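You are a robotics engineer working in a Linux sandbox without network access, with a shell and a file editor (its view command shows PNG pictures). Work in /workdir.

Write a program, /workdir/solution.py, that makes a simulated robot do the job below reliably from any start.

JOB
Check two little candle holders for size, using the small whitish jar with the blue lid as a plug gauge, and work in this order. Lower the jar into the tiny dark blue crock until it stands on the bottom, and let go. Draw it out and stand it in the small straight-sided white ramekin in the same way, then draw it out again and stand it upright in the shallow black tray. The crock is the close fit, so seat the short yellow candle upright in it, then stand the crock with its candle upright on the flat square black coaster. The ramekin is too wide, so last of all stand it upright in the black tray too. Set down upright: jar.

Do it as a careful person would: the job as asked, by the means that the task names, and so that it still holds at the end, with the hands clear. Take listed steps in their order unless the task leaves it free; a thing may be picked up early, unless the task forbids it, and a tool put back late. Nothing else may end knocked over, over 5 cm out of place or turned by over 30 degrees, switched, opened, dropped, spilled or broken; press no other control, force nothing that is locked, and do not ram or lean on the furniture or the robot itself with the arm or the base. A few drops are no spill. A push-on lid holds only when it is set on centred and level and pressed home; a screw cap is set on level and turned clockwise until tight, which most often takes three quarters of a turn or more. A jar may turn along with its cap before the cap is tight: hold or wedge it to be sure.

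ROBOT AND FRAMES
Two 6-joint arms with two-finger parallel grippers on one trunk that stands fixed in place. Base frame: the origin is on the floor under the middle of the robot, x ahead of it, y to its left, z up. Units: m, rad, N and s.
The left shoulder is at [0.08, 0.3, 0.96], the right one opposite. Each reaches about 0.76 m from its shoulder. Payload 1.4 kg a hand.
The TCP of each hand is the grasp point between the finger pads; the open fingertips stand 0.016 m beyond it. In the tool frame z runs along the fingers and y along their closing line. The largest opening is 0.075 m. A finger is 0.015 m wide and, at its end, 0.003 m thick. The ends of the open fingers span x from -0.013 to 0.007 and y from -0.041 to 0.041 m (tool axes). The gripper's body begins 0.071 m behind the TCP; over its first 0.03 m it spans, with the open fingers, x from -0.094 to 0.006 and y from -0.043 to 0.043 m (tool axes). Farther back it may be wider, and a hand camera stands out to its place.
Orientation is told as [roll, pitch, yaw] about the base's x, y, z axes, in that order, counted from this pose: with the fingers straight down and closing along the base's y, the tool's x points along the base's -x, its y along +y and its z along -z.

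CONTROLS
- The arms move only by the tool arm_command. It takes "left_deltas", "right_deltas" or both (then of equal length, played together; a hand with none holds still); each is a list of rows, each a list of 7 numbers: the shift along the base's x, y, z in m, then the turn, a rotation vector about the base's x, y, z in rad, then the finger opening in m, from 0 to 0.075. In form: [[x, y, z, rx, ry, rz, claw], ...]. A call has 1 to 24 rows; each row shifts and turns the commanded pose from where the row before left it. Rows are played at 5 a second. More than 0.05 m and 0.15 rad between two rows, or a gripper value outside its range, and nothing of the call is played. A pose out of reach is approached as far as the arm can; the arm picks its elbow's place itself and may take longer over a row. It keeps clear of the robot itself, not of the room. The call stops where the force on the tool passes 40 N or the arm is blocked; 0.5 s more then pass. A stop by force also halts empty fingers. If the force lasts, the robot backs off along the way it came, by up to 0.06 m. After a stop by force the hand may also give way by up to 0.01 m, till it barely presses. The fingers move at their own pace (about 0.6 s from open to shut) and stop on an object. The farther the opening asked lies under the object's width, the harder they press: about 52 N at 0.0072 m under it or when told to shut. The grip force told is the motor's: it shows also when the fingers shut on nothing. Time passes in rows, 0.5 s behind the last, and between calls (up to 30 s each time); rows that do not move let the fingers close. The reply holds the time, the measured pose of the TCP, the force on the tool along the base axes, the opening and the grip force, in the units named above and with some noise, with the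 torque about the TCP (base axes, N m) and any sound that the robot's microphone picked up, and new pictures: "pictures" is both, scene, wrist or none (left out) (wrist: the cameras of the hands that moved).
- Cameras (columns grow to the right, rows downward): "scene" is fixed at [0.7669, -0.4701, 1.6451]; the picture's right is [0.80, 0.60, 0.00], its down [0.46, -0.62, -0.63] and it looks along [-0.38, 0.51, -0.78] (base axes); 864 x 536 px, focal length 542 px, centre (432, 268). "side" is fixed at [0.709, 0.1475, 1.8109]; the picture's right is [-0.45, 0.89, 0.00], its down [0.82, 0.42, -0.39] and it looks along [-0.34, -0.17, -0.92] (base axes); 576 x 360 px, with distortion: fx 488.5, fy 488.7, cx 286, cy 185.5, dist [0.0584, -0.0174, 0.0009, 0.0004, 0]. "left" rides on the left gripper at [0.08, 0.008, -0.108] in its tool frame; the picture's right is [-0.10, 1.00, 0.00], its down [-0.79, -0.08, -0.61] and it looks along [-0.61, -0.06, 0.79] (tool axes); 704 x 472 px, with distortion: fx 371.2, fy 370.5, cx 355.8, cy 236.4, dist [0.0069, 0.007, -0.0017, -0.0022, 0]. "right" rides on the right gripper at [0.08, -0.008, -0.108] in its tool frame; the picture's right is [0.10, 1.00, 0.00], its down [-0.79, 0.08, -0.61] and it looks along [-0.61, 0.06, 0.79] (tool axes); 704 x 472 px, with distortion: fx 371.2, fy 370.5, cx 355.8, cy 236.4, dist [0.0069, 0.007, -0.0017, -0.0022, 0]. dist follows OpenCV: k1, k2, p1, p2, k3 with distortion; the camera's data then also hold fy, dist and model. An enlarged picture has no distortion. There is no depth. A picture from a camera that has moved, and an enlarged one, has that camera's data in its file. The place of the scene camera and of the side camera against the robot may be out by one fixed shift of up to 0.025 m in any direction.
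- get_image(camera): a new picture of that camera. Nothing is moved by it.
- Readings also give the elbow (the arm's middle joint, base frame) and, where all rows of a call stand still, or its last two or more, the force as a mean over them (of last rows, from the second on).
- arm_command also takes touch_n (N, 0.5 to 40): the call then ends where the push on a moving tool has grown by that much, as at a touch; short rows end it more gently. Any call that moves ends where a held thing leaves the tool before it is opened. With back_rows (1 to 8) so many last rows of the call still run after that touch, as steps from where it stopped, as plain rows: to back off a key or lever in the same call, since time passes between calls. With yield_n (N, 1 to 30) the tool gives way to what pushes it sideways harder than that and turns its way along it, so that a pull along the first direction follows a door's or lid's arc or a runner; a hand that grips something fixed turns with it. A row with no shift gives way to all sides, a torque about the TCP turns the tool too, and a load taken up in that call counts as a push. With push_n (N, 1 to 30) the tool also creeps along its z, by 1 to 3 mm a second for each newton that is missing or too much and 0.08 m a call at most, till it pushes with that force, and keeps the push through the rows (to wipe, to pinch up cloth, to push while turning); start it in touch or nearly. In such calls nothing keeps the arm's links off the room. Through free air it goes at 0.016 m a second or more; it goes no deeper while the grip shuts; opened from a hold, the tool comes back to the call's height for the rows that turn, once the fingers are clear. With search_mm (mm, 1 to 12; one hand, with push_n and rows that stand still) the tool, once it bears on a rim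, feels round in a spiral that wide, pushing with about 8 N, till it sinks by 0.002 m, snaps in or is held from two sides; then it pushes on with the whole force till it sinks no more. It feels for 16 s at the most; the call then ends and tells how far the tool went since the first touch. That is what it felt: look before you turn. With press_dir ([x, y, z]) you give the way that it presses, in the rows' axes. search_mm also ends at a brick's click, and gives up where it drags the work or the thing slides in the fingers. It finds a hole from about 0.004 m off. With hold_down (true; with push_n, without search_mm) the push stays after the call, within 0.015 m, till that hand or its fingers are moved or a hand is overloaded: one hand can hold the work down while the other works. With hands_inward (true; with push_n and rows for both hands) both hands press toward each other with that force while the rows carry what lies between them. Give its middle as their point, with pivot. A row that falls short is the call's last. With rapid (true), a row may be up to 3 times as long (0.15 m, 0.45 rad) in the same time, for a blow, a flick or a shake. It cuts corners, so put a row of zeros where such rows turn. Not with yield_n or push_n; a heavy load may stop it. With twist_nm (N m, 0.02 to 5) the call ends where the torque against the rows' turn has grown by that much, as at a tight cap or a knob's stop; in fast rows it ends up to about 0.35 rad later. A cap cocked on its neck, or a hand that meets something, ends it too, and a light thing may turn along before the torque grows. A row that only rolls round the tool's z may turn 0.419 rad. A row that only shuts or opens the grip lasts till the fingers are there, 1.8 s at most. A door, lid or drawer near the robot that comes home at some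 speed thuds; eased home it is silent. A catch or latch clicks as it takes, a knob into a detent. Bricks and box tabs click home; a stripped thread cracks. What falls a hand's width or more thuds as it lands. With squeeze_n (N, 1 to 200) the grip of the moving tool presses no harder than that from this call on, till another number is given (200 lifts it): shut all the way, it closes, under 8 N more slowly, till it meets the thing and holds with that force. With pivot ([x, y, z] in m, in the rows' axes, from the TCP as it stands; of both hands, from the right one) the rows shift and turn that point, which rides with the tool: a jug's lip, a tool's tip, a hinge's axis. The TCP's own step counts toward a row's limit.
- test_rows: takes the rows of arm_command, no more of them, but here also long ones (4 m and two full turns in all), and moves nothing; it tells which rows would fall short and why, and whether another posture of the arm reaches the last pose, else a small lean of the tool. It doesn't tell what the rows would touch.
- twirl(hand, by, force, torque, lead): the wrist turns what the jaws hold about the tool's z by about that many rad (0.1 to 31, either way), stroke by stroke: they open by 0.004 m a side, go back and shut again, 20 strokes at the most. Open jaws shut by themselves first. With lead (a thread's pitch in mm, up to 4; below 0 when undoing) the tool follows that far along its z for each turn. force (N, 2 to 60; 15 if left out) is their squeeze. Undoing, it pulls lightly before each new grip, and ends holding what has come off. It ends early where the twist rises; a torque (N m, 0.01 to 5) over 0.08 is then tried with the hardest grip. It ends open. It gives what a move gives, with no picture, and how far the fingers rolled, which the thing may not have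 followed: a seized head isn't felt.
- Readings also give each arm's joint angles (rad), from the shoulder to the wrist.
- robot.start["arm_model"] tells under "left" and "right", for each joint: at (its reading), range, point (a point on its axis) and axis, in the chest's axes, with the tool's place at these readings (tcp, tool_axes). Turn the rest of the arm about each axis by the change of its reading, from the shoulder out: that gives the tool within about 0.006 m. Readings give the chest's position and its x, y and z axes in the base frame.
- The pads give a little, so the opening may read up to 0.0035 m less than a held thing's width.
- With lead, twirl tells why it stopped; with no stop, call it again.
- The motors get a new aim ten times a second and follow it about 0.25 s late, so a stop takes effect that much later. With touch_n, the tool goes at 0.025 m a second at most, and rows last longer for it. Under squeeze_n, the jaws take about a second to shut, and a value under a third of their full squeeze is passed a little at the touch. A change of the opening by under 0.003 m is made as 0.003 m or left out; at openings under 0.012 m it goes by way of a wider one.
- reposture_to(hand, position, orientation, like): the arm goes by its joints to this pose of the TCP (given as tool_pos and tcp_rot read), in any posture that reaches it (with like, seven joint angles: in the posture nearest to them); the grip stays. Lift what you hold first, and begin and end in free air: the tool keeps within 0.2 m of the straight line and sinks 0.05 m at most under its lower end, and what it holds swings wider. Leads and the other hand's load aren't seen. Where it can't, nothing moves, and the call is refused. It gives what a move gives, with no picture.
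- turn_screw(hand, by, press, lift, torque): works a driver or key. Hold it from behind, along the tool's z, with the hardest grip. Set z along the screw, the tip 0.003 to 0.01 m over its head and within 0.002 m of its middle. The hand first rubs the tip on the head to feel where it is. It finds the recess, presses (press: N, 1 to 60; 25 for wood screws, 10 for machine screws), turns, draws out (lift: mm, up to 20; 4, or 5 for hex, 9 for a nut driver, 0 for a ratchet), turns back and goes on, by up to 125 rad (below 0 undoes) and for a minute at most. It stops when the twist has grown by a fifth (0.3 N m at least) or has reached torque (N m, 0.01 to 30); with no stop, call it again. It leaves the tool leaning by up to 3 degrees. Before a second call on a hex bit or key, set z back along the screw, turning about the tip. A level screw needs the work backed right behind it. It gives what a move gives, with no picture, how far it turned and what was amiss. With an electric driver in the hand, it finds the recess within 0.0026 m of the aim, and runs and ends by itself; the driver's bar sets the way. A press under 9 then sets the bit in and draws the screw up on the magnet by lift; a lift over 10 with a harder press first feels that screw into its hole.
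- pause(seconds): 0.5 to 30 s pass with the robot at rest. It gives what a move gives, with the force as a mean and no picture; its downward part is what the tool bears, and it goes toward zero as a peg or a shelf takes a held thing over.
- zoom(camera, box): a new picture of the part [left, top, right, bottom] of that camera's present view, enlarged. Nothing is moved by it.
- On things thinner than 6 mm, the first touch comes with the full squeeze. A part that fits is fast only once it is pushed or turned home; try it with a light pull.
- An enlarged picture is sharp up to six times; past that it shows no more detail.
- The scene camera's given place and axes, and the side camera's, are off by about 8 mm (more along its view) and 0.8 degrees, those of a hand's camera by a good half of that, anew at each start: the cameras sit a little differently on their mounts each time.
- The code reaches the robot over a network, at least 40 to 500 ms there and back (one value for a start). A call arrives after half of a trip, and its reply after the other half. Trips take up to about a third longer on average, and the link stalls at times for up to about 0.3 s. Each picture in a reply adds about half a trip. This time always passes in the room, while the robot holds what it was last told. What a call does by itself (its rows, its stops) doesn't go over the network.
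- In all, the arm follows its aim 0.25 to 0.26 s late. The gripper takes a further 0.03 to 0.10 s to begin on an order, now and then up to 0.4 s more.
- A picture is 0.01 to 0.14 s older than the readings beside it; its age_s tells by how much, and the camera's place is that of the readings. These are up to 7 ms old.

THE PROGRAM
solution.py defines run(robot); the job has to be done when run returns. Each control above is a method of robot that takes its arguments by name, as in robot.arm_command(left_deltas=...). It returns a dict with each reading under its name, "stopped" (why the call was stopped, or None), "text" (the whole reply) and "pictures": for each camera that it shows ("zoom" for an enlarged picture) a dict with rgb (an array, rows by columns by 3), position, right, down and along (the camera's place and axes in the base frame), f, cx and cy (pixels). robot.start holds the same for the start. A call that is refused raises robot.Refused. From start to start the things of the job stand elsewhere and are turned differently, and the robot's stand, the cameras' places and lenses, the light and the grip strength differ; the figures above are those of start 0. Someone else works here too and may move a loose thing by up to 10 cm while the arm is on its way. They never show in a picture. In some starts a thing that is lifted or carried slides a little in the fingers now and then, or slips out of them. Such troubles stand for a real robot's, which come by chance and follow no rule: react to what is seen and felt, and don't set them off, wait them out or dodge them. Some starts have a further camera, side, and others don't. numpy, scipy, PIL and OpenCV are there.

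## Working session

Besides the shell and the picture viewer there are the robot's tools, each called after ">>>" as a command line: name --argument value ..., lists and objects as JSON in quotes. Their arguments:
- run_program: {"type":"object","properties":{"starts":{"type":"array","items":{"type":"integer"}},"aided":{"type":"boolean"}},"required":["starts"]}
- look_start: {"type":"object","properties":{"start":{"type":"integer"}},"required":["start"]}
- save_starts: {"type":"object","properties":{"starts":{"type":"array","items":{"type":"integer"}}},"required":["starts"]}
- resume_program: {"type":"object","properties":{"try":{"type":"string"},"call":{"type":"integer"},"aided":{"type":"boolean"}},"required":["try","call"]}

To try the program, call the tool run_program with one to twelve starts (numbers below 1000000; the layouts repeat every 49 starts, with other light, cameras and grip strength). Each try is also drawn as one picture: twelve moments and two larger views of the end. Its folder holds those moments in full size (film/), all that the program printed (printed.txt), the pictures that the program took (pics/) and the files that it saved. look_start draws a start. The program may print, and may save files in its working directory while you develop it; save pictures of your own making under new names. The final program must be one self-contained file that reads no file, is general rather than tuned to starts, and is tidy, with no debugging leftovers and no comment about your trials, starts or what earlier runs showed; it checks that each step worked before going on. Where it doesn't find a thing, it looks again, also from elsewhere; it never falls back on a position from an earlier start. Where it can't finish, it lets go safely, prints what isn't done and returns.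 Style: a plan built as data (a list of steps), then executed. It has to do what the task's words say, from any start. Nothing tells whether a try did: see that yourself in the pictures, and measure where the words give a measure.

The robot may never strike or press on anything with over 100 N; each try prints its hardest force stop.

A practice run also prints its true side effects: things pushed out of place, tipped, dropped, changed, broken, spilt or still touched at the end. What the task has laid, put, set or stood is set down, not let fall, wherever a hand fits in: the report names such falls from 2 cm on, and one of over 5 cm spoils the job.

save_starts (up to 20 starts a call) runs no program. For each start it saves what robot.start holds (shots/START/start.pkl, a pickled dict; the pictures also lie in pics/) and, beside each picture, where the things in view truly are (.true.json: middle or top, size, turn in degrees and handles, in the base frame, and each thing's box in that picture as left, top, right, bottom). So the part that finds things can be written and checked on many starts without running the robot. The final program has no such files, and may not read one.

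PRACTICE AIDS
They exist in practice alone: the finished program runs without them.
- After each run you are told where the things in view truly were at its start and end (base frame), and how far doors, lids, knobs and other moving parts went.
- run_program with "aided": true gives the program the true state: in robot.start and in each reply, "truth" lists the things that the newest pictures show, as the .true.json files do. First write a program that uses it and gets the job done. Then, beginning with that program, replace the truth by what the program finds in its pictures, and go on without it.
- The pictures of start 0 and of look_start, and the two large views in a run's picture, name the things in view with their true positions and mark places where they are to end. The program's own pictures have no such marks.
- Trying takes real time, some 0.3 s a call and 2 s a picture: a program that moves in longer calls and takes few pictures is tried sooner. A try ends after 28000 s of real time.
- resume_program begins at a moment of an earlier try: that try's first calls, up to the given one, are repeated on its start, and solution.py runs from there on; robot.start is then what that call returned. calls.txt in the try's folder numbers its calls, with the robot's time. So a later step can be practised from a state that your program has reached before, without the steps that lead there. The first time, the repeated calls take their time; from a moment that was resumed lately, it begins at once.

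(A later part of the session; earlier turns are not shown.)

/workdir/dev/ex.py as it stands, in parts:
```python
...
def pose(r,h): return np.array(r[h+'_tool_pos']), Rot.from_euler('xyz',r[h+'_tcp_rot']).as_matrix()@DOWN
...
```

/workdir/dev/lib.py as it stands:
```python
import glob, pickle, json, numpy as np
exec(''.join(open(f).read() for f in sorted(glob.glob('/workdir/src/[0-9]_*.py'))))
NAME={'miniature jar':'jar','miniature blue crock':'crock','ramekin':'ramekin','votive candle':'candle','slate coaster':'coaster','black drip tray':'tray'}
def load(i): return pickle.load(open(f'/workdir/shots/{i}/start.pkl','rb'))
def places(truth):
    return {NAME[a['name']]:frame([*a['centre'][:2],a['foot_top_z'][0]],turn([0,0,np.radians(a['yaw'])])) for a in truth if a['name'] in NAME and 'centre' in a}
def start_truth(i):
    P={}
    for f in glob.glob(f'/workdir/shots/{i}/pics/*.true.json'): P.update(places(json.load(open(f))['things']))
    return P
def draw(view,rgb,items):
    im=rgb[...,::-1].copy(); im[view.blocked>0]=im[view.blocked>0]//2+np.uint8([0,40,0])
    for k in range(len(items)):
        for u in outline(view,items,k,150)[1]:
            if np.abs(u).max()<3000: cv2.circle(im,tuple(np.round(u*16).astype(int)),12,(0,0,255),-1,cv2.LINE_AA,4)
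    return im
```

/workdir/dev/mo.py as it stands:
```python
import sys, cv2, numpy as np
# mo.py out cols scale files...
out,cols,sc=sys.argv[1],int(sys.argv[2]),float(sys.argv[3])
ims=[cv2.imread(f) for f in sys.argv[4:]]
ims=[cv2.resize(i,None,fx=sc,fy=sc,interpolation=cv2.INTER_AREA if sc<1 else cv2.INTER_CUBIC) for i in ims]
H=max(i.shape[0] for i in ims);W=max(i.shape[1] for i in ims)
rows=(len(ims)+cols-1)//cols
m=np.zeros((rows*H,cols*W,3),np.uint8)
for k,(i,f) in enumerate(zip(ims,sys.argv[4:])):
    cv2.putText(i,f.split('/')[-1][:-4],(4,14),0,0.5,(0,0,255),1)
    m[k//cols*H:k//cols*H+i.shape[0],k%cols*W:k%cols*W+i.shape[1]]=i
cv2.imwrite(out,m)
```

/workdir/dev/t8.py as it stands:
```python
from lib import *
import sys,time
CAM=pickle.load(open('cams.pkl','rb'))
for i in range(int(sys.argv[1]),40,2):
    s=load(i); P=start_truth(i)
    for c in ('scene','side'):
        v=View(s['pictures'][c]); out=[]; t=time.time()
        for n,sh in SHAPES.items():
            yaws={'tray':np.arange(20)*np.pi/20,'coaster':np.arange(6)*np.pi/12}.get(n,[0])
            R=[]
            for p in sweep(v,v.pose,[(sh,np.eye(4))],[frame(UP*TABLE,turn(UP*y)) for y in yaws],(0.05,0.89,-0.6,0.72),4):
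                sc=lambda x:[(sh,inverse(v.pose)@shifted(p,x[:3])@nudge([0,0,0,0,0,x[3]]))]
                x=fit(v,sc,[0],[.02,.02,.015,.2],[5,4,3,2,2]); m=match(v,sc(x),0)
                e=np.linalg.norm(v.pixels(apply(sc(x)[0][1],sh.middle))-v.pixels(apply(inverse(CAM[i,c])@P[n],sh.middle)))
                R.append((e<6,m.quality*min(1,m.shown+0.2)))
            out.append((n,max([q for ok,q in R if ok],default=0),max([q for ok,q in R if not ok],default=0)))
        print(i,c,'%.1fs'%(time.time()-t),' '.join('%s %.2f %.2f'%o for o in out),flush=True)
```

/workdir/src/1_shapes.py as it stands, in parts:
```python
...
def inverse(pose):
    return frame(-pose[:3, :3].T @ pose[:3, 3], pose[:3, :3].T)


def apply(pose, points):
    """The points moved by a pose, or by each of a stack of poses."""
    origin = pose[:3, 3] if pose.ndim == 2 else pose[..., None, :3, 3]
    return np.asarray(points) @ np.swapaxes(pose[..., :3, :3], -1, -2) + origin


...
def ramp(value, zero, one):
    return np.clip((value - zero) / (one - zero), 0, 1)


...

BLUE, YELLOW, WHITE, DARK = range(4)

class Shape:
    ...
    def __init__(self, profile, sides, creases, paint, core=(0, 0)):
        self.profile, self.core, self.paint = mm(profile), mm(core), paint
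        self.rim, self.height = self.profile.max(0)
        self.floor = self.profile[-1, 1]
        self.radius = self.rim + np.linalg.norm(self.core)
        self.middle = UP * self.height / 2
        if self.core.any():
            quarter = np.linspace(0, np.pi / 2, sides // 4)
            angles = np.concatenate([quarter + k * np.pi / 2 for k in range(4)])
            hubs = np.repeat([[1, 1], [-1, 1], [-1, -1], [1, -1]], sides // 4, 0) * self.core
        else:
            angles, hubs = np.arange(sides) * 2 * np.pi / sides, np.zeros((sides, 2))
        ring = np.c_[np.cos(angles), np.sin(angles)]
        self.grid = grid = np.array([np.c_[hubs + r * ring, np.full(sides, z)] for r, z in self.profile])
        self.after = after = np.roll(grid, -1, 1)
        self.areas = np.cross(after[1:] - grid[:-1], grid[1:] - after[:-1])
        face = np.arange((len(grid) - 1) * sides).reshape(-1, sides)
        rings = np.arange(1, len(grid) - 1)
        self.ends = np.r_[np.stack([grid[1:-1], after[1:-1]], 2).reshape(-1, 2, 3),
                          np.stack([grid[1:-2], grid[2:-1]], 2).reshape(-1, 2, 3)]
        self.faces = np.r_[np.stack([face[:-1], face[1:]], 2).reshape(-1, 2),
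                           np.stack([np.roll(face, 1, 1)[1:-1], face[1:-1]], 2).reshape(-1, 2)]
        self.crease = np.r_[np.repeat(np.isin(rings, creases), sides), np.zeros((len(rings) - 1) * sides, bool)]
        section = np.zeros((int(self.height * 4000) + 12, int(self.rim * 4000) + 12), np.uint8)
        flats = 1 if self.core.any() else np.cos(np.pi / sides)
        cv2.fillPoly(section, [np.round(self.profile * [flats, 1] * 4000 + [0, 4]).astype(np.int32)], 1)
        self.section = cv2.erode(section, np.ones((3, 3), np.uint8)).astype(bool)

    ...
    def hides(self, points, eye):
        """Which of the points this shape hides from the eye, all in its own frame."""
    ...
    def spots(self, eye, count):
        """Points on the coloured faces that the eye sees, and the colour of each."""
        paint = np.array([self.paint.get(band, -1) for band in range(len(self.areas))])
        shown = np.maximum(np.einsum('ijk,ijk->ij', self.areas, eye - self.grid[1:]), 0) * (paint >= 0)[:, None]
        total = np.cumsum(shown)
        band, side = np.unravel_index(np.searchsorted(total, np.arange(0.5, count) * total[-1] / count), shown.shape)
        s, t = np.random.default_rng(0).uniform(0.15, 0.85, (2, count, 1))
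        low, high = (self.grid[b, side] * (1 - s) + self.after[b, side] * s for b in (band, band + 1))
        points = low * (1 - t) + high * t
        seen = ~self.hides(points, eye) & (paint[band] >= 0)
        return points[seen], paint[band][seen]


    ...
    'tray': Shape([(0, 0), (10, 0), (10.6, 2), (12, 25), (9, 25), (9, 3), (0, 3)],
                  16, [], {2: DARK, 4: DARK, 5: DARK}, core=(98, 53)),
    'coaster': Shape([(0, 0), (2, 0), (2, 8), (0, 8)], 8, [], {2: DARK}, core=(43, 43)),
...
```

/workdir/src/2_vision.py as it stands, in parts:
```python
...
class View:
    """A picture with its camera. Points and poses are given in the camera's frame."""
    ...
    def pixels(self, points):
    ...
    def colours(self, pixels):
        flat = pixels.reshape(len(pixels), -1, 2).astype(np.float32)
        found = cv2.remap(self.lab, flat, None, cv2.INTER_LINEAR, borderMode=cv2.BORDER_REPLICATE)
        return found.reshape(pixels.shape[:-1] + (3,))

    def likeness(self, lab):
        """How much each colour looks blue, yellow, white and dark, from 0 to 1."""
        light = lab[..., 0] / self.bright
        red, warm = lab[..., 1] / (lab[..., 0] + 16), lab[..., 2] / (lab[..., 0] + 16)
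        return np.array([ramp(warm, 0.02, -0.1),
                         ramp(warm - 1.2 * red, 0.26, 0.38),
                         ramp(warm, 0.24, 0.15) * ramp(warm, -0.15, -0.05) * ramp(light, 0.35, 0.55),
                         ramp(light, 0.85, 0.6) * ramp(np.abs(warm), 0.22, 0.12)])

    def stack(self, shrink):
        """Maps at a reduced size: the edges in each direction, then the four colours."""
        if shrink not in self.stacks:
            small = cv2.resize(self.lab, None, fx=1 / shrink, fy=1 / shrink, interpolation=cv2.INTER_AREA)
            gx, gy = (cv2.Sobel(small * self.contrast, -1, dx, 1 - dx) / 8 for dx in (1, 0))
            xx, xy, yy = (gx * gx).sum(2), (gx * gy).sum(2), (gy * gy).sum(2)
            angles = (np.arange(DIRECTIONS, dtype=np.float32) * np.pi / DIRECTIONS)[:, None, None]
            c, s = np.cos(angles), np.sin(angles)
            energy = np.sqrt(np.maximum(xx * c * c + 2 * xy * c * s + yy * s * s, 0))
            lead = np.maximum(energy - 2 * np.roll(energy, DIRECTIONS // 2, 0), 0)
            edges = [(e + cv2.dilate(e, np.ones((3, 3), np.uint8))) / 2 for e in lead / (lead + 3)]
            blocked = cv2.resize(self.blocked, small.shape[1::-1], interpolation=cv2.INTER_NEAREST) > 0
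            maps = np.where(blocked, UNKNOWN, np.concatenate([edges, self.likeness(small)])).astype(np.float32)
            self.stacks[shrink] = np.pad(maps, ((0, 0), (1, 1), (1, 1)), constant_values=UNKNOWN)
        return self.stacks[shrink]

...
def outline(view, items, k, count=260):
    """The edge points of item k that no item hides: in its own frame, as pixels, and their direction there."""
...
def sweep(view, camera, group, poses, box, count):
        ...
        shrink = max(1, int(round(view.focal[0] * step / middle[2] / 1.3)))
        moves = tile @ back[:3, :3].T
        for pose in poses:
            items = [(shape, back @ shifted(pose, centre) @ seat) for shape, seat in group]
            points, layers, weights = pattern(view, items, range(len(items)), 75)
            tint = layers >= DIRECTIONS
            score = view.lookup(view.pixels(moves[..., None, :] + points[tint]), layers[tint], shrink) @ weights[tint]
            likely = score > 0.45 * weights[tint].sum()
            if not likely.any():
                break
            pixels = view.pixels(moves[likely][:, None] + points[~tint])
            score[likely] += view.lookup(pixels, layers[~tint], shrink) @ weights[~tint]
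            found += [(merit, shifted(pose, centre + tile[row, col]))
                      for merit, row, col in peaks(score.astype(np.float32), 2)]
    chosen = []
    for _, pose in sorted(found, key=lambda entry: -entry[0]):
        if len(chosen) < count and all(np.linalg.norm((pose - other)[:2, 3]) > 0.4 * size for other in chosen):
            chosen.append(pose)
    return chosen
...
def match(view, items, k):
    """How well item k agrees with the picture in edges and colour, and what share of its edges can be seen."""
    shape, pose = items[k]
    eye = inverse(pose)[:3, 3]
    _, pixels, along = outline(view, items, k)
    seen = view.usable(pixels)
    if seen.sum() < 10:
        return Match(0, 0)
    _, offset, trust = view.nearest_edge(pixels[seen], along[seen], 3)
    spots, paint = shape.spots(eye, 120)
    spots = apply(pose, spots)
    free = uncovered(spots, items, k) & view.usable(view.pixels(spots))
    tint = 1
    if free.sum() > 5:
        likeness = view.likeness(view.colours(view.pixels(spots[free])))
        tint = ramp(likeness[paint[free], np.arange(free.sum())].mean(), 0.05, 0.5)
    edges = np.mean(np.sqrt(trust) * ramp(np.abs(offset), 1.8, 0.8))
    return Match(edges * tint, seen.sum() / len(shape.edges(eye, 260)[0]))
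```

View /workdir/start0/pics/000_scene.png

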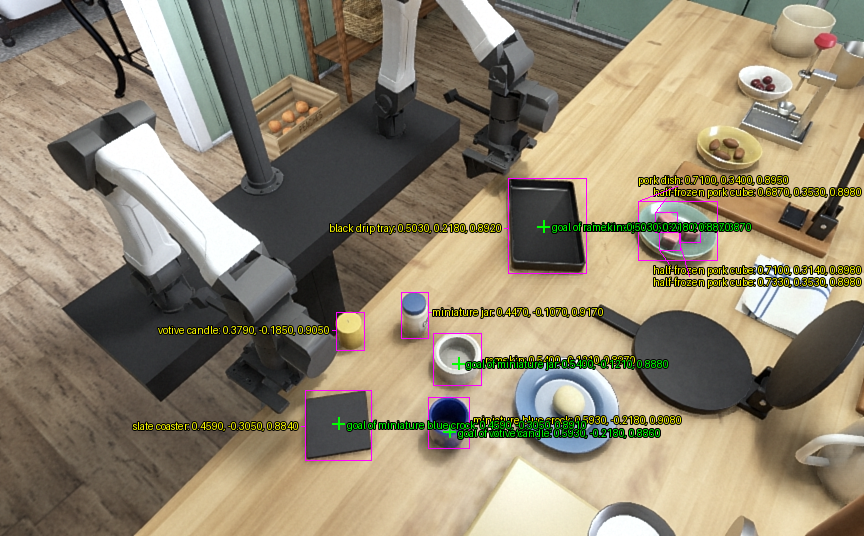

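```bash
cd /workdir/dev; python mo.py a.png 3 1 ../shots/14/pics/000_side.png ../shots/17/pics/000_side.png ../shots/16/pics/000_side.png ../shots/23/pics/000_side.png ../shots/25/pics/000_side.png ../shots/35/pics/000_side.png ; python mo.py b.png 3 0.7 ../shots/20/pics/000_scene.png ../shots/27/pics/000_scene.png ../shots/30/pics/000_scene.png ../shots/35/pics/000_scene.png ../shots/37/pics/000_scene.png ../shots/32/pics/000_scene.png
```

```text
(no output)
```

View /workdir/dev/a.png

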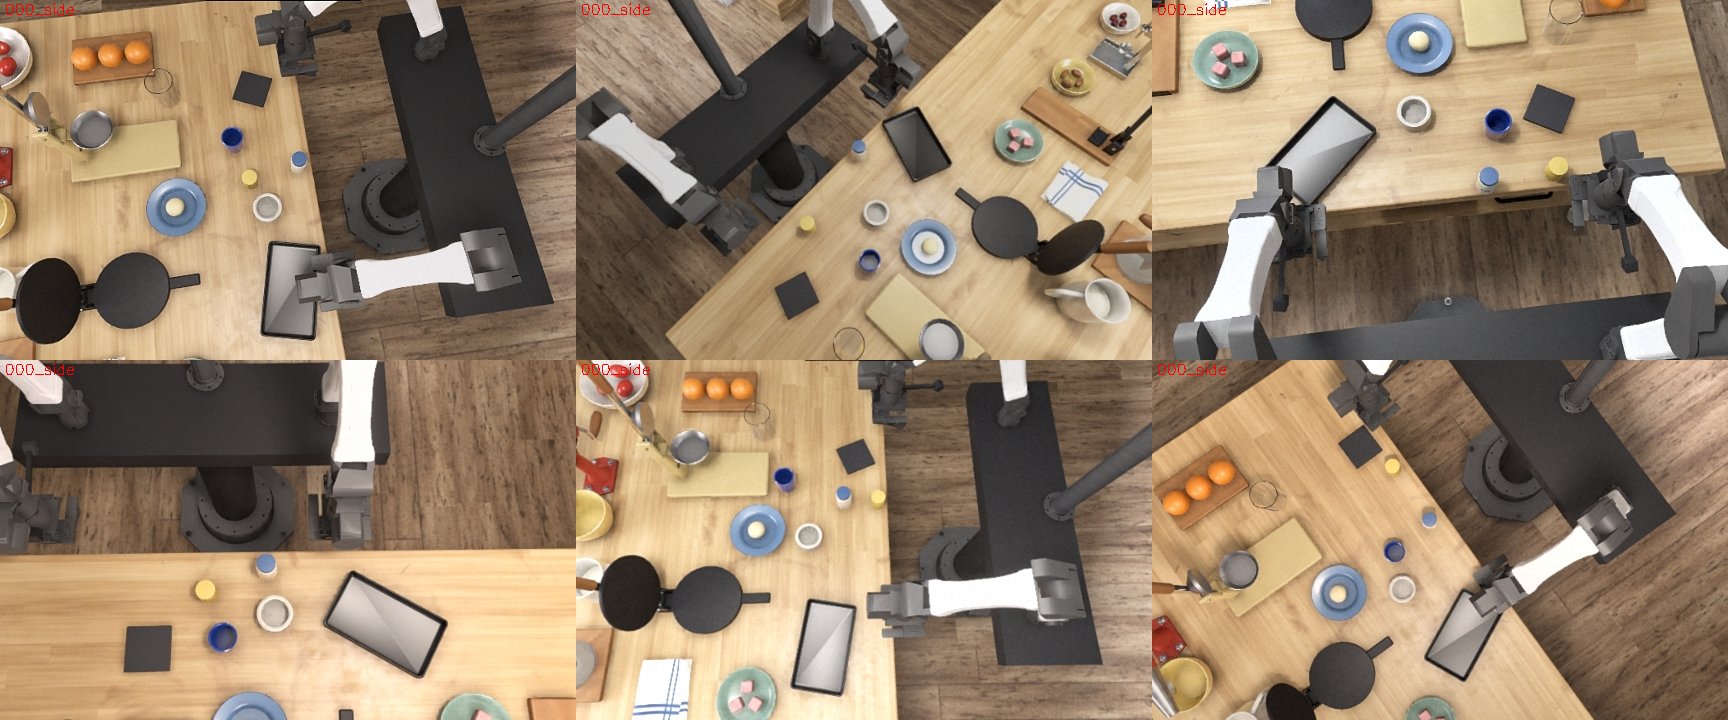

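View /workdir/dev/b.png

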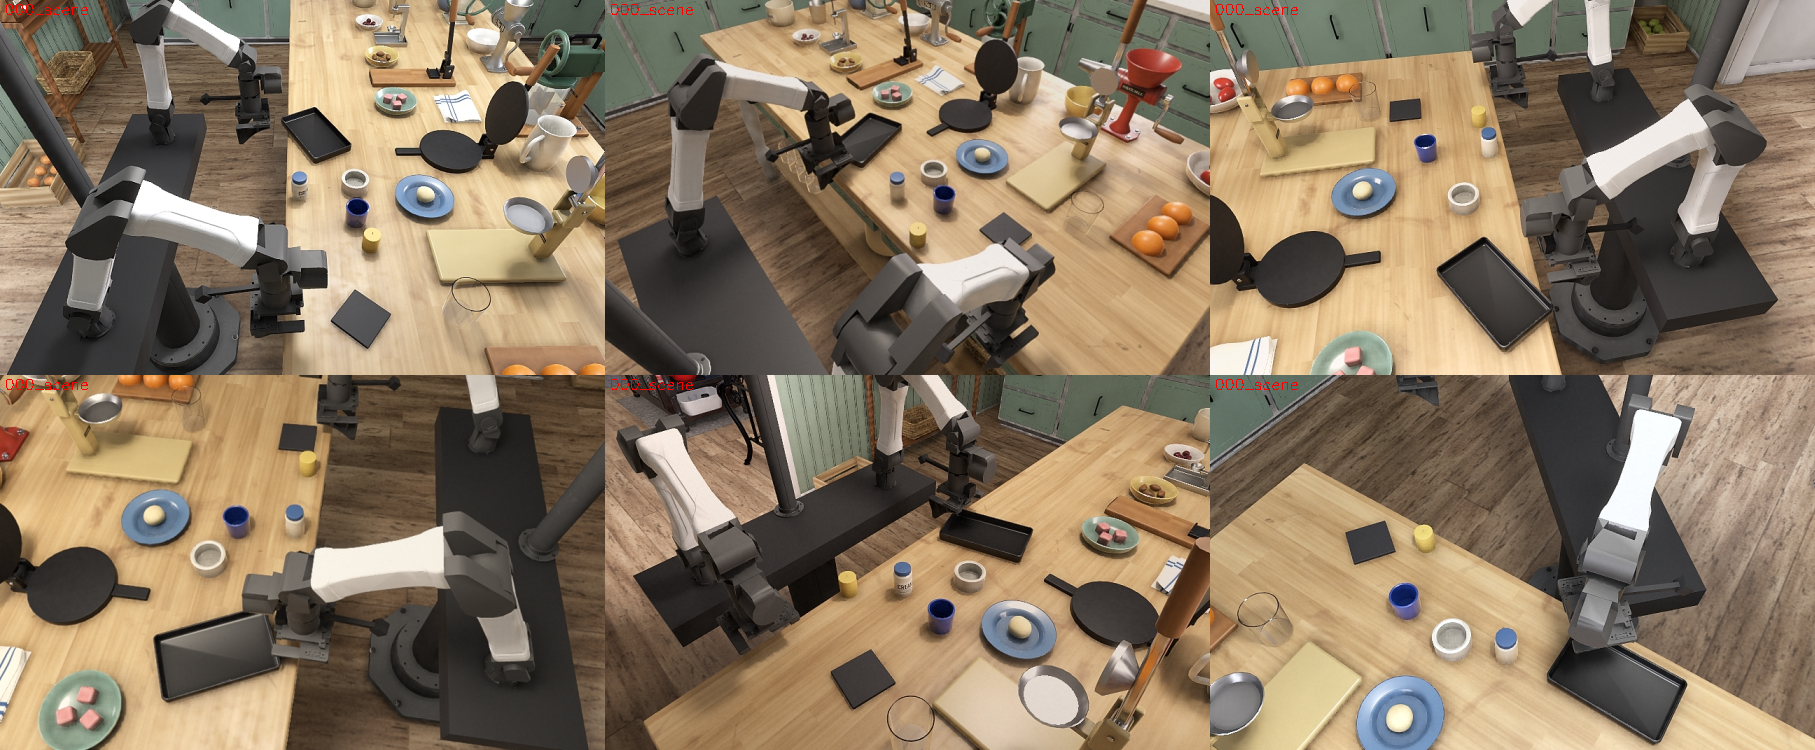

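```bash
cd /workdir/dev; cat > t9.py <<'E'
from lib import *
CAM=pickle.load(open('cams.pkl','rb'))
for i in range(40):
    s=load(i); P=start_truth(i)
    for c in ('scene','side'):
        v=View(s['pictures'][c]); b=inverse(CAM[i,c]); o=[]
        g=np.random.default_rng(0).uniform(-.035,.035,(40,2))
        lab=np.median(v.colours(v.pixels(apply(b@P['coaster'],np.c_[g,np.full(40,.008)]))),0)
        a=np.arange(40)*np.pi/20
        l2=np.median(v.colours(v.pixels(apply(b@P['coaster'],np.c_[np.cos(a),np.sin(a),0*a]*.075))),0)
        sh=SHAPES['coaster']; m=match(v,[(sh,b@P['coaster'])],0)
        if i%3==2 or m.quality<.6: print(i,c,'bright %.0f'%v.bright,'coaster L %.2f warm %.2f'%(lab[0]/v.bright,lab[2]/(lab[0]+16)),'table L %.2f warm %.2f red %.2f'%(l2[0]/v.bright,l2[2]/(l2[0]+16),l2[1]/(l2[0]+16)),np.round(m,2), round(np.degrees(np.arctan2(P['coaster'][1,0],P['coaster'][0,0]))))
E
python t9.py
```

```text
0 side bright 84 coaster L 0.32 warm -0.01 table L 0.87 warm 0.34 red 0.06 [0.55 1.  ] -44
1 side bright 80 coaster L 0.33 warm 0.01 table L 0.87 warm 0.34 red 0.10 [0.34 1.  ] 28
2 scene bright 77 coaster L 0.37 warm -0.05 table L 0.96 warm 0.31 red 0.04 [0.71 1.  ] 179
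2 side bright 92 coaster L 0.39 warm 0.00 table L 0.89 warm 0.31 red 0.06 [0.68 1.  ] 179
3 side bright 84 coaster L 0.33 warm 0.03 table L 0.81 warm 0.37 red 0.07 [0.4 1. ] 30
4 side bright 91 coaster L 0.30 warm 0.00 table L 0.81 warm 0.35 red 0.07 [0.31 1.  ] 167
5 scene bright 83 coaster L 0.32 warm -0.04 table L 0.86 warm 0.32 red 0.05 [0.99 1.  ] 178
5 side bright 78 coaster L 0.36 warm -0.02 table L 0.90 warm 0.31 red 0.07 [0.51 1.  ] 178
6 side bright 83 coaster L 0.37 warm 0.01 table L 0.86 warm 0.32 red 0.06 [0.49 1.  ] -136
7 side bright 82 coaster L 0.34 warm 0.01 table L 0.86 warm 0.32 red 0.08 [0.21 1.  ] -38
8 scene bright 78 coaster L 0.32 warm -0.03 table L 0.86 warm 0.32 red 0.03 [0.9 1. ] -33
8 side bright 83 coaster L 0.33 warm -0.00 table L 0.85 warm 0.32 red 0.05 [0.62 1.  ] -33
11 scene bright 82 coaster L 0.34 warm -0.03 table L 0.92 warm 0.34 red 0.06 [0.52 1.  ] 59
11 side bright 90 coaster L 0.33 warm -0.02 table L 0.86 warm 0.33 red 0.06 [0.5 1. ] 59
12 side bright 90 coaster L 0.33 warm -0.01 table L 0.86 warm 0.33 red 0.04 [0.48 1.  ] 69
14 scene bright 80 coaster L 0.41 warm 0.07 table L 0.93 warm 0.27 red 0.06 [0.83 1.  ] 65
14 side bright 75 coaster L 0.31 warm -0.01 table L 0.89 warm 0.34 red 0.08 [0.3 1. ] 65
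15 side bright 74 coaster L 0.31 warm 0.01 table L 0.89 warm 0.36 red 0.08 [0.28 1.  ] 39
17 scene bright 84 coaster L 0.40 warm -0.03 table L 0.90 warm 0.28 red 0.03 [0.91 1.  ] 71
17 side bright 77 coaster L 0.31 warm 0.00 table L 0.84 warm 0.31 red 0.06 [0.08 1.  ] 71
19 side bright 83 coaster L 0.31 warm -0.00 table L 0.82 warm 0.33 red 0.06 [0.44 1.  ] 123
20 scene bright 83 coaster L 0.44 warm -0.01 table L 0.99 warm 0.18 red 0.03 [0.96 1.  ] 50
20 side bright 85 coaster L 0.32 warm -0.00 table L 0.83 warm 0.34 red 0.08 [0.59 1.  ] 50
23 scene bright 78 coaster L 0.46 warm 0.00 table L 0.99 warm 0.27 red 0.04 [0.93 1.  ] -180
23 side bright 87 coaster L 0.35 warm 0.03 table L 0.85 warm 0.35 red 0.10 [0.12 1.  ] -180
24 scene bright 76 coaster L 0.31 warm -0.04 table L 0.86 warm 0.33 red 0.07 [0.21 1.  ] 11
25 side bright 86 coaster L 0.34 warm -0.02 table L 0.89 warm 0.32 red 0.06 [0.47 1.  ] 23
26 scene bright 85 coaster L 0.47 warm 0.03 table L 0.97 warm 0.22 red 0.02 [0.65 1.  ] 171
26 side bright 86 coaster L 0.38 warm 0.02 table L 0.88 warm 0.32 red 0.07 [0.23 1.  ] 171
27 scene bright 73 coaster L 0.49 warm 0.02 table L 1.01 warm 0.28 red 0.07 [0.22 1.  ] 180
27 side bright 77 coaster L 0.36 warm 0.00 table L 0.91 warm 0.34 red 0.09 [0.39 1.  ] 180
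28 side bright 83 coaster L 0.38 warm 0.02 table L 0.90 warm 0.32 red 0.07 [0.5 1. ] 17
29 scene bright 85 coaster L 0.32 warm -0.05 table L 0.85 warm 0.31 red 0.03 [0.7 1. ] 129
29 side bright 87 coaster L 0.36 warm 0.01 table L 0.89 warm 0.32 red 0.08 [0.06 1.  ] 129
30 scene bright 78 coaster L 0.30 warm 0.01 table L 0.84 warm 0.37 red 0.09 [0.44 1.  ] 0
30 side bright 40 coaster L 0.20 warm 0.04 table L 0.82 warm 0.38 red 0.11 [0.17 1.  ] 0
32 scene bright 78 coaster L 0.33 warm -0.05 table L 0.93 warm 0.31 red 0.05 [0.72 1.  ] 10
32 side bright 86 coaster L 0.34 warm 0.02 table L 0.89 warm 0.34 red 0.10 [0.02 1.  ] 10
33 scene bright 76 coaster L 0.30 warm 0.02 table L 0.88 warm 0.37 red 0.05 [0.38 1.  ] -82
33 side bright 82 coaster L 0.34 warm -0.00 table L 0.88 warm 0.31 red 0.06 [0.23 1.  ] -82
34 side bright 87 coaster L 0.33 warm -0.00 table L 0.86 warm 0.33 red 0.07 [0.51 1.  ] 145
35 scene bright 77 coaster L 0.29 warm 0.04 table L 0.85 warm 0.39 red 0.09 [0.31 1.  ] -89
35 side bright 77 coaster L 0.36 warm 0.02 table L 0.95 warm 0.36 red 0.10 [0. 1.] -89
36 scene bright 82 coaster L 0.29 warm 0.02 table L 0.85 warm 0.38 red 0.12 [0.4 1. ] -159
37 side bright 75 coaster L 0.32 warm -0.04 table L 0.88 warm 0.32 red 0.05 [0.6 1. ] 79
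38 scene bright 80 coaster L 0.37 warm 0.01 table L 0.92 warm 0.33 red 0.08 [0.95 1.  ] 96
38 side bright 89 coaster L 0.35 warm -0.03 table L 0.90 warm 0.31 red 0.05 [0.82 1.  ] 96
39 scene bright 78 coaster L 0.31 warm 0.01 table L 0.90 warm 0.35 red 0.06 [0.43 1.  ] -91
39 side bright 78 coaster L 0.32 warm 0.02 table L 0.89 warm 0.35 red 0.08 [0.34 1.  ] -91
```

```bash
cd /workdir/dev; cat > t9.py <<'E'
from lib import *
CAM=pickle.load(open('cams.pkl','rb')); ims=[]
for i,c in ((35,'side'),(17,'side'),(32,'side'),(29,'side'),(24,'scene'),(27,'scene'),(35,'scene'),(37,'scene'),(30,'side'),(14,'side')):
    s=load(i); P=start_truth(i)
    v=View(s['pictures'][c]); b=inverse(CAM[i,c]); sh=SHAPES['coaster']
    it=[(sh,b@P['coaster'])]; u=v.pixels(it[0][1][:3,3]).astype(int)
    im=cv2.resize(cv2.getRectSubPix(s['pictures'][c]['rgb'][...,::-1].copy(),(81,81),tuple(u.astype(float))),None,fx=4,fy=4,interpolation=cv2.INTER_NEAREST)
    for p in outline(v,it,0,100)[1]: cv2.circle(im,tuple(np.round((p-u+40.5)*4-.5).astype(int)),1,(0,0,255),-1)
    ims.append(im); print(i,c,P['coaster'][:3,3])
cv2.imwrite('a.png',np.vstack([np.hstack(ims[:5]),np.hstack(ims[5:])]))
E
python t9.py
```

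```text
35 side [ 0.532 -0.234  0.88 ]
17 side [ 0.582 -0.314  0.88 ]
32 side [0.596 0.18  0.88 ]
29 side [ 0.631 -0.141  0.88 ]
24 scene [ 0.637 -0.18   0.88 ]
27 scene [ 0.66  -0.156  0.88 ]
35 scene [ 0.532 -0.234  0.88 ]
37 scene [ 0.562 -0.227  0.88 ]
30 side [ 0.66  -0.301  0.88 ]
14 side [ 0.577 -0.242  0.88 ]
```

View /workdir/dev/a.png

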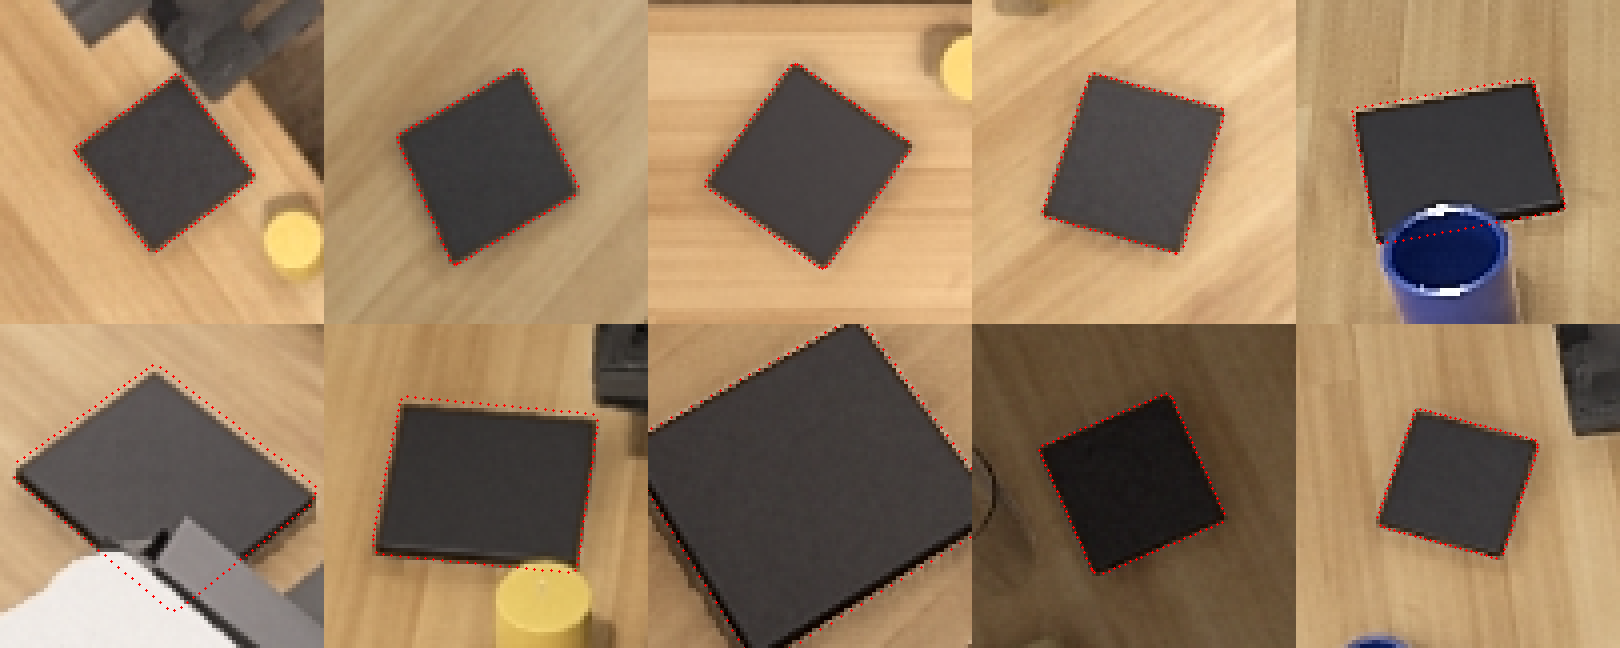

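```bash
cd /workdir; python - <<'E'
import re
s=open('src/1_shapes.py').read()
s=s.replace("BLUE, YELLOW, WHITE, DARK = range(4)","BLUE, YELLOW, WHITE, DARK, GREY, WOOD = range(6)")
s=s.replace("np.array([np.c_[hubs + r * ring, np.full(sides, z)] for r, z in self.profile])","np.array([np.c_[hubs * (r > 0) + r * ring, np.full(sides, z)] for r, z in self.profile])\n        self.surround = np.zeros((0, 3))\n        if self.core.any():\n            border = np.c_[hubs + (self.rim + 0.012) * ring, np.zeros(sides)]\n            self.surround = np.concatenate([border + t * (np.roll(border, 1, 0) - border) for t in (0.2, 0.5, 0.8)])")
s=s.replace("""        points = low * (1 - t) + high * t
        seen = ~self.hides(points, eye) & (paint[band] >= 0)
        return points[seen], paint[band][seen]
""","""        points = np.r_[low * (1 - t) + high * t, self.surround]
        colours = np.r_[paint[band], np.full(len(self.surround), WOOD)]
        seen = ~self.hides(points, eye) & (colours >= 0)
        return points[seen], colours[seen]
""")
s=s.replace("{2: DARK, 4: DARK, 5: DARK}","{2: DARK, 3: DARK, 4: DARK, 5: GREY}")
s=s.replace("""        self.surround = np.zeros((0, 3))
        if self.core.any():
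            border = np.c_[hubs + (self.rim + 0.012) * ring, np.zeros(sides)]
            self.surround = np.concatenate([border + t * (np.roll(border, 1, 0) - border) for t in (0.2, 0.5, 0.8)])""",
"""        corners = np.c_[[[1, 1], [-1, 1], [-1, -1], [1, -1]] * (self.core + self.rim + 0.012), np.zeros(4)]
        border = np.linspace(corners, np.roll(corners, 1, 0), 6, endpoint=False).reshape(-1, 3)
        self.surround = border if self.core.any() else border[:0]""")
open('src/1_shapes.py','w').write(s)
s=open('src/2_vision.py').read()
s=s.replace('''blue, yellow, white and dark, from 0 to 1."""''','''blue, yellow, white, dark, grey and like wood, from 0 to 1."""''')
s=s.replace("""ramp(light, 0.85, 0.6) * ramp(np.abs(warm), 0.22, 0.12)])""","""ramp(light, 0.85, 0.6) * ramp(np.abs(warm), 0.22, 0.12),
                         ramp(np.abs(warm), 0.2, 0.12),
                         ramp(light, 0.4, 0.6) * ramp(warm, 0.06, 0.14)])""")
s=s.replace("then the four colours","then the colours")
s=s.replace("""        likeness = view.likeness(view.colours(view.pixels(spots[free])))
        tint = ramp(likeness[paint[free], np.arange(free.sum())].mean(), 0.05, 0.5)
""","""        likeness = view.likeness(view.colours(view.pixels(spots[free])))[paint[free], np.arange(free.sum())]
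        around = paint[free] == WOOD
        tint = np.prod([ramp(likeness[part].mean(), 0.05, full) for part, full in ((~around, 0.5), (around, 0.75))
                        if part.any()])
""")
s=s.replace("""            if not likely.any():
                break
""","""            if not likely.any():
                continue
""")
open('src/2_vision.py','w').write(s)
E
cd dev; sed -i "s/for c in ('scene','side'):/for c in ('scene',):/" t8.py; (OMP_NUM_THREADS=1 python t8.py 0 > o0.txt &  OMP_NUM_THREADS=1 python t8.py 1 > o1.txt; wait); cat > st.py <<'E'
import numpy as np
L=[l.split() for f in ('o0.txt','o1.txt') for l in open(f)]
print('time',np.mean([float(l[2][:-1]) for l in L]))
for k in range(6):
    t=np.array([float(l[4+3*k]) for l in L]); f=np.array([float(l[5+3*k]) for l in L])
    print(L[0][3+3*k],'true',[(L[j][0],t[j]) for j in np.argsort(t)[:5]],'med',np.median(t),'false',[(L[j][0],f[j]) for j in np.argsort(-f)[:3]],np.median(f))
E
python st.py | sed 's/np.float64//g'; df -h /workdir | tail -1; ls ../runs/005_start2 ../runs/005_start2/pics | head -30; du -sh ../runs/*
```

```text
time 8.0975
crock true [('33', (0.7)), ('1', (0.73)), ('35', (0.73)), ('5', (0.73)), ('10', (0.74))] med 0.805 false [('0', (0.51)), ('13', (0.51)), ('36', (0.47))] 0.41
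ramekin true [('26', (0.85)), ('14', (0.88)), ('20', (0.9)), ('17', (0.9)), ('9', (0.91))] med 0.94 false [('13', (0.61)), ('4', (0.59)), ('20', (0.59))] 0.43
jar true [('1', (0.76)), ('27', (0.77)), ('18', (0.8)), ('14', (0.81)), ('33', (0.81))] med 0.885 false [('13', (0.58)), ('1', (0.58)), ('3', (0.54))] 0.47
candle true [('35', (0.83)), ('30', (0.9)), ('21', (0.9)), ('38', (0.93)), ('15', (0.93))] med 0.98 false [('4', (0.69)), ('20', (0.63)), ('29', (0.62))] 0.505
tray true [('24', (0.0)), ('22', (0.0)), ('10', (0.41)), ('36', (0.54)), ('16', (0.6))] med 0.76 false [('15', (0.59)), ('22', (0.55)), ('31', (0.55))] 0.395
coaster true [('3', (0.5)), ('9', (0.73)), ('26', (0.77)), ('27', (0.81)), ('35', (0.83))] med 1.0 false [('1', (0.75)), ('23', (0.62)), ('0', (0.59))] 0.395
/dev/vda        252G  2.2G   80G   3% /
../runs/005_start2:
calls.txt
film
film.png
log.pkl
pics
printed.txt
solution.py

../runs/005_start2/pics:
000_left.json
000_left.png
000_right.json
000_right.png
000_scene.json
000_scene.png
000_side.json
000_side.png
093_right.json
093_right.png
094_right.json
094_right.png
095_right.json
095_right.png
097_right.json
097_right.png
098_right.json
098_right.png
099_right.json
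099_right.png
40M	../runs/003_start0
60M	../runs/004_start0
127M	../runs/005_start2
126M	../runs/005_start6
```

```bash
cd /workdir/dev; cat > t9.py <<'E'
from lib import *
np.set_printoptions(precision=4,suppress=True,linewidth=150)
s=load(0); m=s['arm_model']['right']
for k in m: print(k,np.array(m[k]))
print({tuple(np.round(load(i)['chest position'],3)) for i in range(40)})
for i in range(40):
    P=start_truth(i)
    print(i,' '.join('%s %.2f/%.2f'%(n[:3],*[np.linalg.norm(P[n][:2,3]-[.06,y]) for y in (.3,-.3)]) for n in SHAPES))
L=pickle.load(open('../runs/004_start0/log.pkl','rb')); print({tuple(r.get('pictures',{})) for r in L})
E
python t9.py
```

```text
at [ 0.0052  0.1384  0.      2.0646  0.9273  1.5764 -0.0033]
range [[-2.5831  3.0194]
 [-1.5359  2.0595]
 [ 0.      0.    ]
 [ 0.0349  3.0543]
 [-1.5359  1.5359]
 [ 0.0349  3.1067]
 [-2.0595  2.0595]]
point [[ 0.06   -0.3    -0.0409]
 [ 0.08   -0.2999  0.    ]
 [ 0.08   -0.2999  0.    ]
 [ 0.1164 -0.2997  0.2615]
 [ 0.3495 -0.2985  0.1651]
 [ 0.3899 -0.2983  0.0916]
 [ 0.3508 -0.2987  0.0558]]
axis [[ 0.      0.      1.    ]
 [-0.0052  1.      0.    ]
 [ 0.      0.      0.    ]
 [-0.0052  1.      0.    ]
 [-0.0052  1.      0.    ]
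 [-0.9999 -0.0052 -0.0114]
 [ 0.0114 -0.0055 -0.9999]]
slides [False False False False False False False]
tcp [ 0.3083 -0.2998 -0.0757]
tool_axes [[-0.9999 -0.0084 -0.0113]
 [-0.0084  1.     -0.0056]
 [ 0.0114 -0.0055 -0.9999]]
{(np.float64(-0.0), np.float64(-0.0), np.float64(0.96))}
0 cro 0.74/0.54 ram 0.64/0.51 jar 0.56/0.43 can 0.58/0.34 tra 0.45/0.68 coa 0.72/0.40
1 cro 0.77/0.63 ram 0.65/0.62 jar 0.57/0.52 can 0.58/0.45 tra 0.43/0.70 coa 0.75/0.49
2 cro 0.62/0.49 ram 0.60/0.61 jar 0.49/0.47 can 0.67/0.37 tra 0.54/0.68 coa 0.76/0.59
3 cro 0.80/0.56 ram 0.57/0.69 jar 0.58/0.48 can 0.62/0.56 tra 0.46/0.77 coa 0.74/0.39
4 cro 0.73/0.66 ram 0.65/0.70 jar 0.57/0.61 can 0.65/0.49 tra 0.51/0.75 coa 0.87/0.60
5 cro 0.73/0.59 ram 0.59/0.55 jar 0.54/0.44 can 0.64/0.48 tra 0.53/0.74 coa 0.76/0.49
6 cro 0.67/0.52 ram 0.55/0.62 jar 0.53/0.51 can 0.60/0.42 tra 0.40/0.62 coa 0.73/0.46
7 cro 0.64/0.60 ram 0.59/0.68 jar 0.55/0.53 can 0.61/0.44 tra 0.48/0.81 coa 0.83/0.52
8 cro 0.79/0.66 ram 0.61/0.71 jar 0.51/0.56 can 0.63/0.58 tra 0.50/0.78 coa 0.85/0.61
9 cro 0.58/0.54 ram 0.51/0.62 jar 0.35/0.56 can 0.49/0.49 tra 0.43/0.77 coa 0.65/0.38
10 cro 0.66/0.60 ram 0.60/0.68 jar 0.50/0.44 can 0.52/0.60 tra 0.43/0.74 coa 0.72/0.42
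11 cro 0.72/0.61 ram 0.58/0.62 jar 0.62/0.53 can 0.52/0.45 tra 0.50/0.81 coa 0.75/0.48
12 cro 0.75/0.64 ram 0.60/0.63 jar 0.56/0.51 can 0.70/0.48 tra 0.46/0.80 coa 0.81/0.59
13 cro 0.61/0.66 ram 0.58/0.73 jar 0.52/0.61 can 0.60/0.58 tra 0.56/0.91 coa 0.75/0.68
14 cro 0.70/0.62 ram 0.56/0.66 jar 0.52/0.52 can 0.62/0.64 tra 0.49/0.78 coa 0.75/0.52
15 cro 0.65/0.57 ram 0.49/0.57 jar 0.39/0.61 can 0.63/0.46 tra 0.42/0.77 coa 0.72/0.46
16 cro 0.64/0.51 ram 0.59/0.63 jar 0.53/0.42 can 0.65/0.38 tra 0.47/0.72 coa 0.76/0.52
17 cro 0.74/0.63 ram 0.62/0.61 jar 0.43/0.54 can 0.62/0.44 tra 0.48/0.72 coa 0.81/0.52
18 cro 0.53/0.49 ram 0.59/0.68 jar 0.47/0.61 can 0.59/0.40 tra 0.44/0.79 coa 0.72/0.59
19 cro 0.77/0.72 ram 0.63/0.73 jar 0.57/0.64 can 0.59/0.58 tra 0.54/0.83 coa 0.73/0.46
20 cro 0.67/0.62 ram 0.62/0.68 jar 0.50/0.54 can 0.73/0.61 tra 0.48/0.75 coa 0.82/0.55
21 cro 0.71/0.55 ram 0.56/0.63 jar 0.51/0.46 can 0.49/0.53 tra 0.39/0.63 coa 0.82/0.48
22 cro 0.69/0.54 ram 0.65/0.62 jar 0.53/0.43 can 0.55/0.53 tra 0.46/0.75 coa 0.79/0.48
23 cro 0.57/0.64 ram 0.50/0.67 jar 0.41/0.59 can 0.51/0.54 tra 0.50/0.85 coa 0.67/0.58
24 cro 0.68/0.62 ram 0.56/0.68 jar 0.56/0.59 can 0.66/0.45 tra 0.45/0.78 coa 0.75/0.59
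25 cro 0.77/0.71 ram 0.64/0.72 jar 0.60/0.59 can 0.52/0.51 tra 0.57/0.88 coa 0.67/0.50
26 cro 0.71/0.64 ram 0.61/0.69 jar 0.50/0.64 can 0.56/0.56 tra 0.52/0.75 coa 0.62/0.51
27 cro 0.62/0.62 ram 0.63/0.71 jar 0.51/0.62 can 0.54/0.49 tra 0.54/0.84 coa 0.75/0.62
28 cro 0.63/0.62 ram 0.47/0.56 jar 0.45/0.64 can 0.64/0.44 tra 0.48/0.79 coa 0.74/0.59
29 cro 0.65/0.68 ram 0.62/0.77 jar 0.53/0.70 can 0.61/0.48 tra 0.54/0.91 coa 0.72/0.59
30 cro 0.67/0.58 ram 0.52/0.60 jar 0.54/0.44 can 0.64/0.41 tra 0.44/0.76 coa 0.85/0.60
31 cro 0.58/0.66 ram 0.59/0.80 jar 0.48/0.51 can 0.57/0.40 tra 0.40/0.75 coa 0.72/0.63
32 cro 0.48/0.81 ram 0.42/0.85 jar 0.36/0.85 can 0.43/0.66 tra 0.32/0.91 coa 0.55/0.72
33 cro 0.68/0.61 ram 0.52/0.61 jar 0.36/0.59 can 0.54/0.49 tra 0.41/0.80 coa 0.73/0.54
34 cro 0.78/0.72 ram 0.62/0.69 jar 0.66/0.63 can 0.53/0.54 tra 0.53/0.83 coa 0.71/0.53
35 cro 0.61/0.67 ram 0.62/0.76 jar 0.50/0.56 can 0.61/0.47 tra 0.54/0.85 coa 0.71/0.48
36 cro 0.65/0.58 ram 0.59/0.69 jar 0.50/0.50 can 0.59/0.43 tra 0.46/0.81 coa 0.80/0.55
37 cro 0.62/0.59 ram 0.52/0.64 jar 0.50/0.49 can 0.51/0.37 tra 0.41/0.71 coa 0.73/0.51
38 cro 0.80/0.68 ram 0.63/0.66 jar 0.54/0.60 can 0.64/0.48 tra 0.50/0.70 coa 0.74/0.50
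39 cro 0.71/0.60 ram 0.55/0.65 jar 0.59/0.55 can 0.51/0.43 tra 0.43/0.80 coa 0.66/0.40
{('scene', 'right', 'left', 'side'), ('right',), ('left',), ('scene', 'right'), ('zoom',), ()}
```

```bash
cd /workdir/dev; cat > t9.py <<'E'
from lib import *
CAM=pickle.load(open('cams.pkl','rb')); ims=[]
for i,n in ((24,'tray'),(22,'tray'),(10,'tray'),(36,'tray'),(16,'tray'),(3,'coaster'),(9,'coaster'),(1,'coaster')):
    c='scene'; s=load(i); P=start_truth(i)
    v=View(s['pictures'][c]); b=inverse(CAM[i,c]); sh=SHAPES[n]
    it=[(sh,b@P[n])]; u=v.pixels(it[0][1][:3,3]).astype(int)
    im=cv2.resize(cv2.getRectSubPix(s['pictures'][c]['rgb'][...,::-1].copy(),(201,201),tuple(u.astype(float))),None,fx=2,fy=2,interpolation=cv2.INTER_NEAREST)
    for p in outline(v,it,0,100)[1]: cv2.circle(im,tuple(np.round((p-u+100.5)*2-.5).astype(int)),1,(0,0,255),-1)
    ims.append(im); print(i,c,P[n][:3,3],match(v,it,0),np.round(CAM[i,c][:3,3]-v.pose[:3,3],3))
cv2.imwrite('a.png',np.vstack([np.hstack(ims[:4]),np.hstack(ims[4:])]))
E
python t9.py
```

```text
24 scene [0.509 0.336 0.88 ] Match(quality=np.float64(0.8544986005668761), shown=np.float64(1.0)) [ 0.004  0.005 -0.013]
22 scene [0.516 0.298 0.88 ] Match(quality=np.float64(0.89540588887448), shown=np.float64(1.0)) [-0.007 -0.012 -0.019]
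10 scene [0.489 0.303 0.88 ] Match(quality=np.float64(0.4129048516841691), shown=np.float64(1.0)) [0.006 0.004 0.003]
36 scene [0.519 0.366 0.88 ] Match(quality=np.float64(0.589626222200171), shown=np.float64(1.0)) [-0.005  0.004  0.002]
16 scene [0.53  0.248 0.88 ] Match(quality=np.float64(0.6937823626375997), shown=np.float64(1.0)) [-0.019  0.    -0.008]
3 scene [ 0.449 -0.327  0.88 ] Match(quality=np.float64(0.5562327832113529), shown=np.float64(1.0)) [-0.01  -0.008  0.016]
9 scene [ 0.434 -0.234  0.88 ] Match(quality=np.float64(0.9956758495979747), shown=np.float64(1.0)) [ 0.002 -0.01  -0.008]
1 scene [ 0.55  -0.266  0.88 ] Match(quality=np.float64(0.9452233641780553), shown=np.float64(1.0)) [ 0.008 -0.005  0.002]
```

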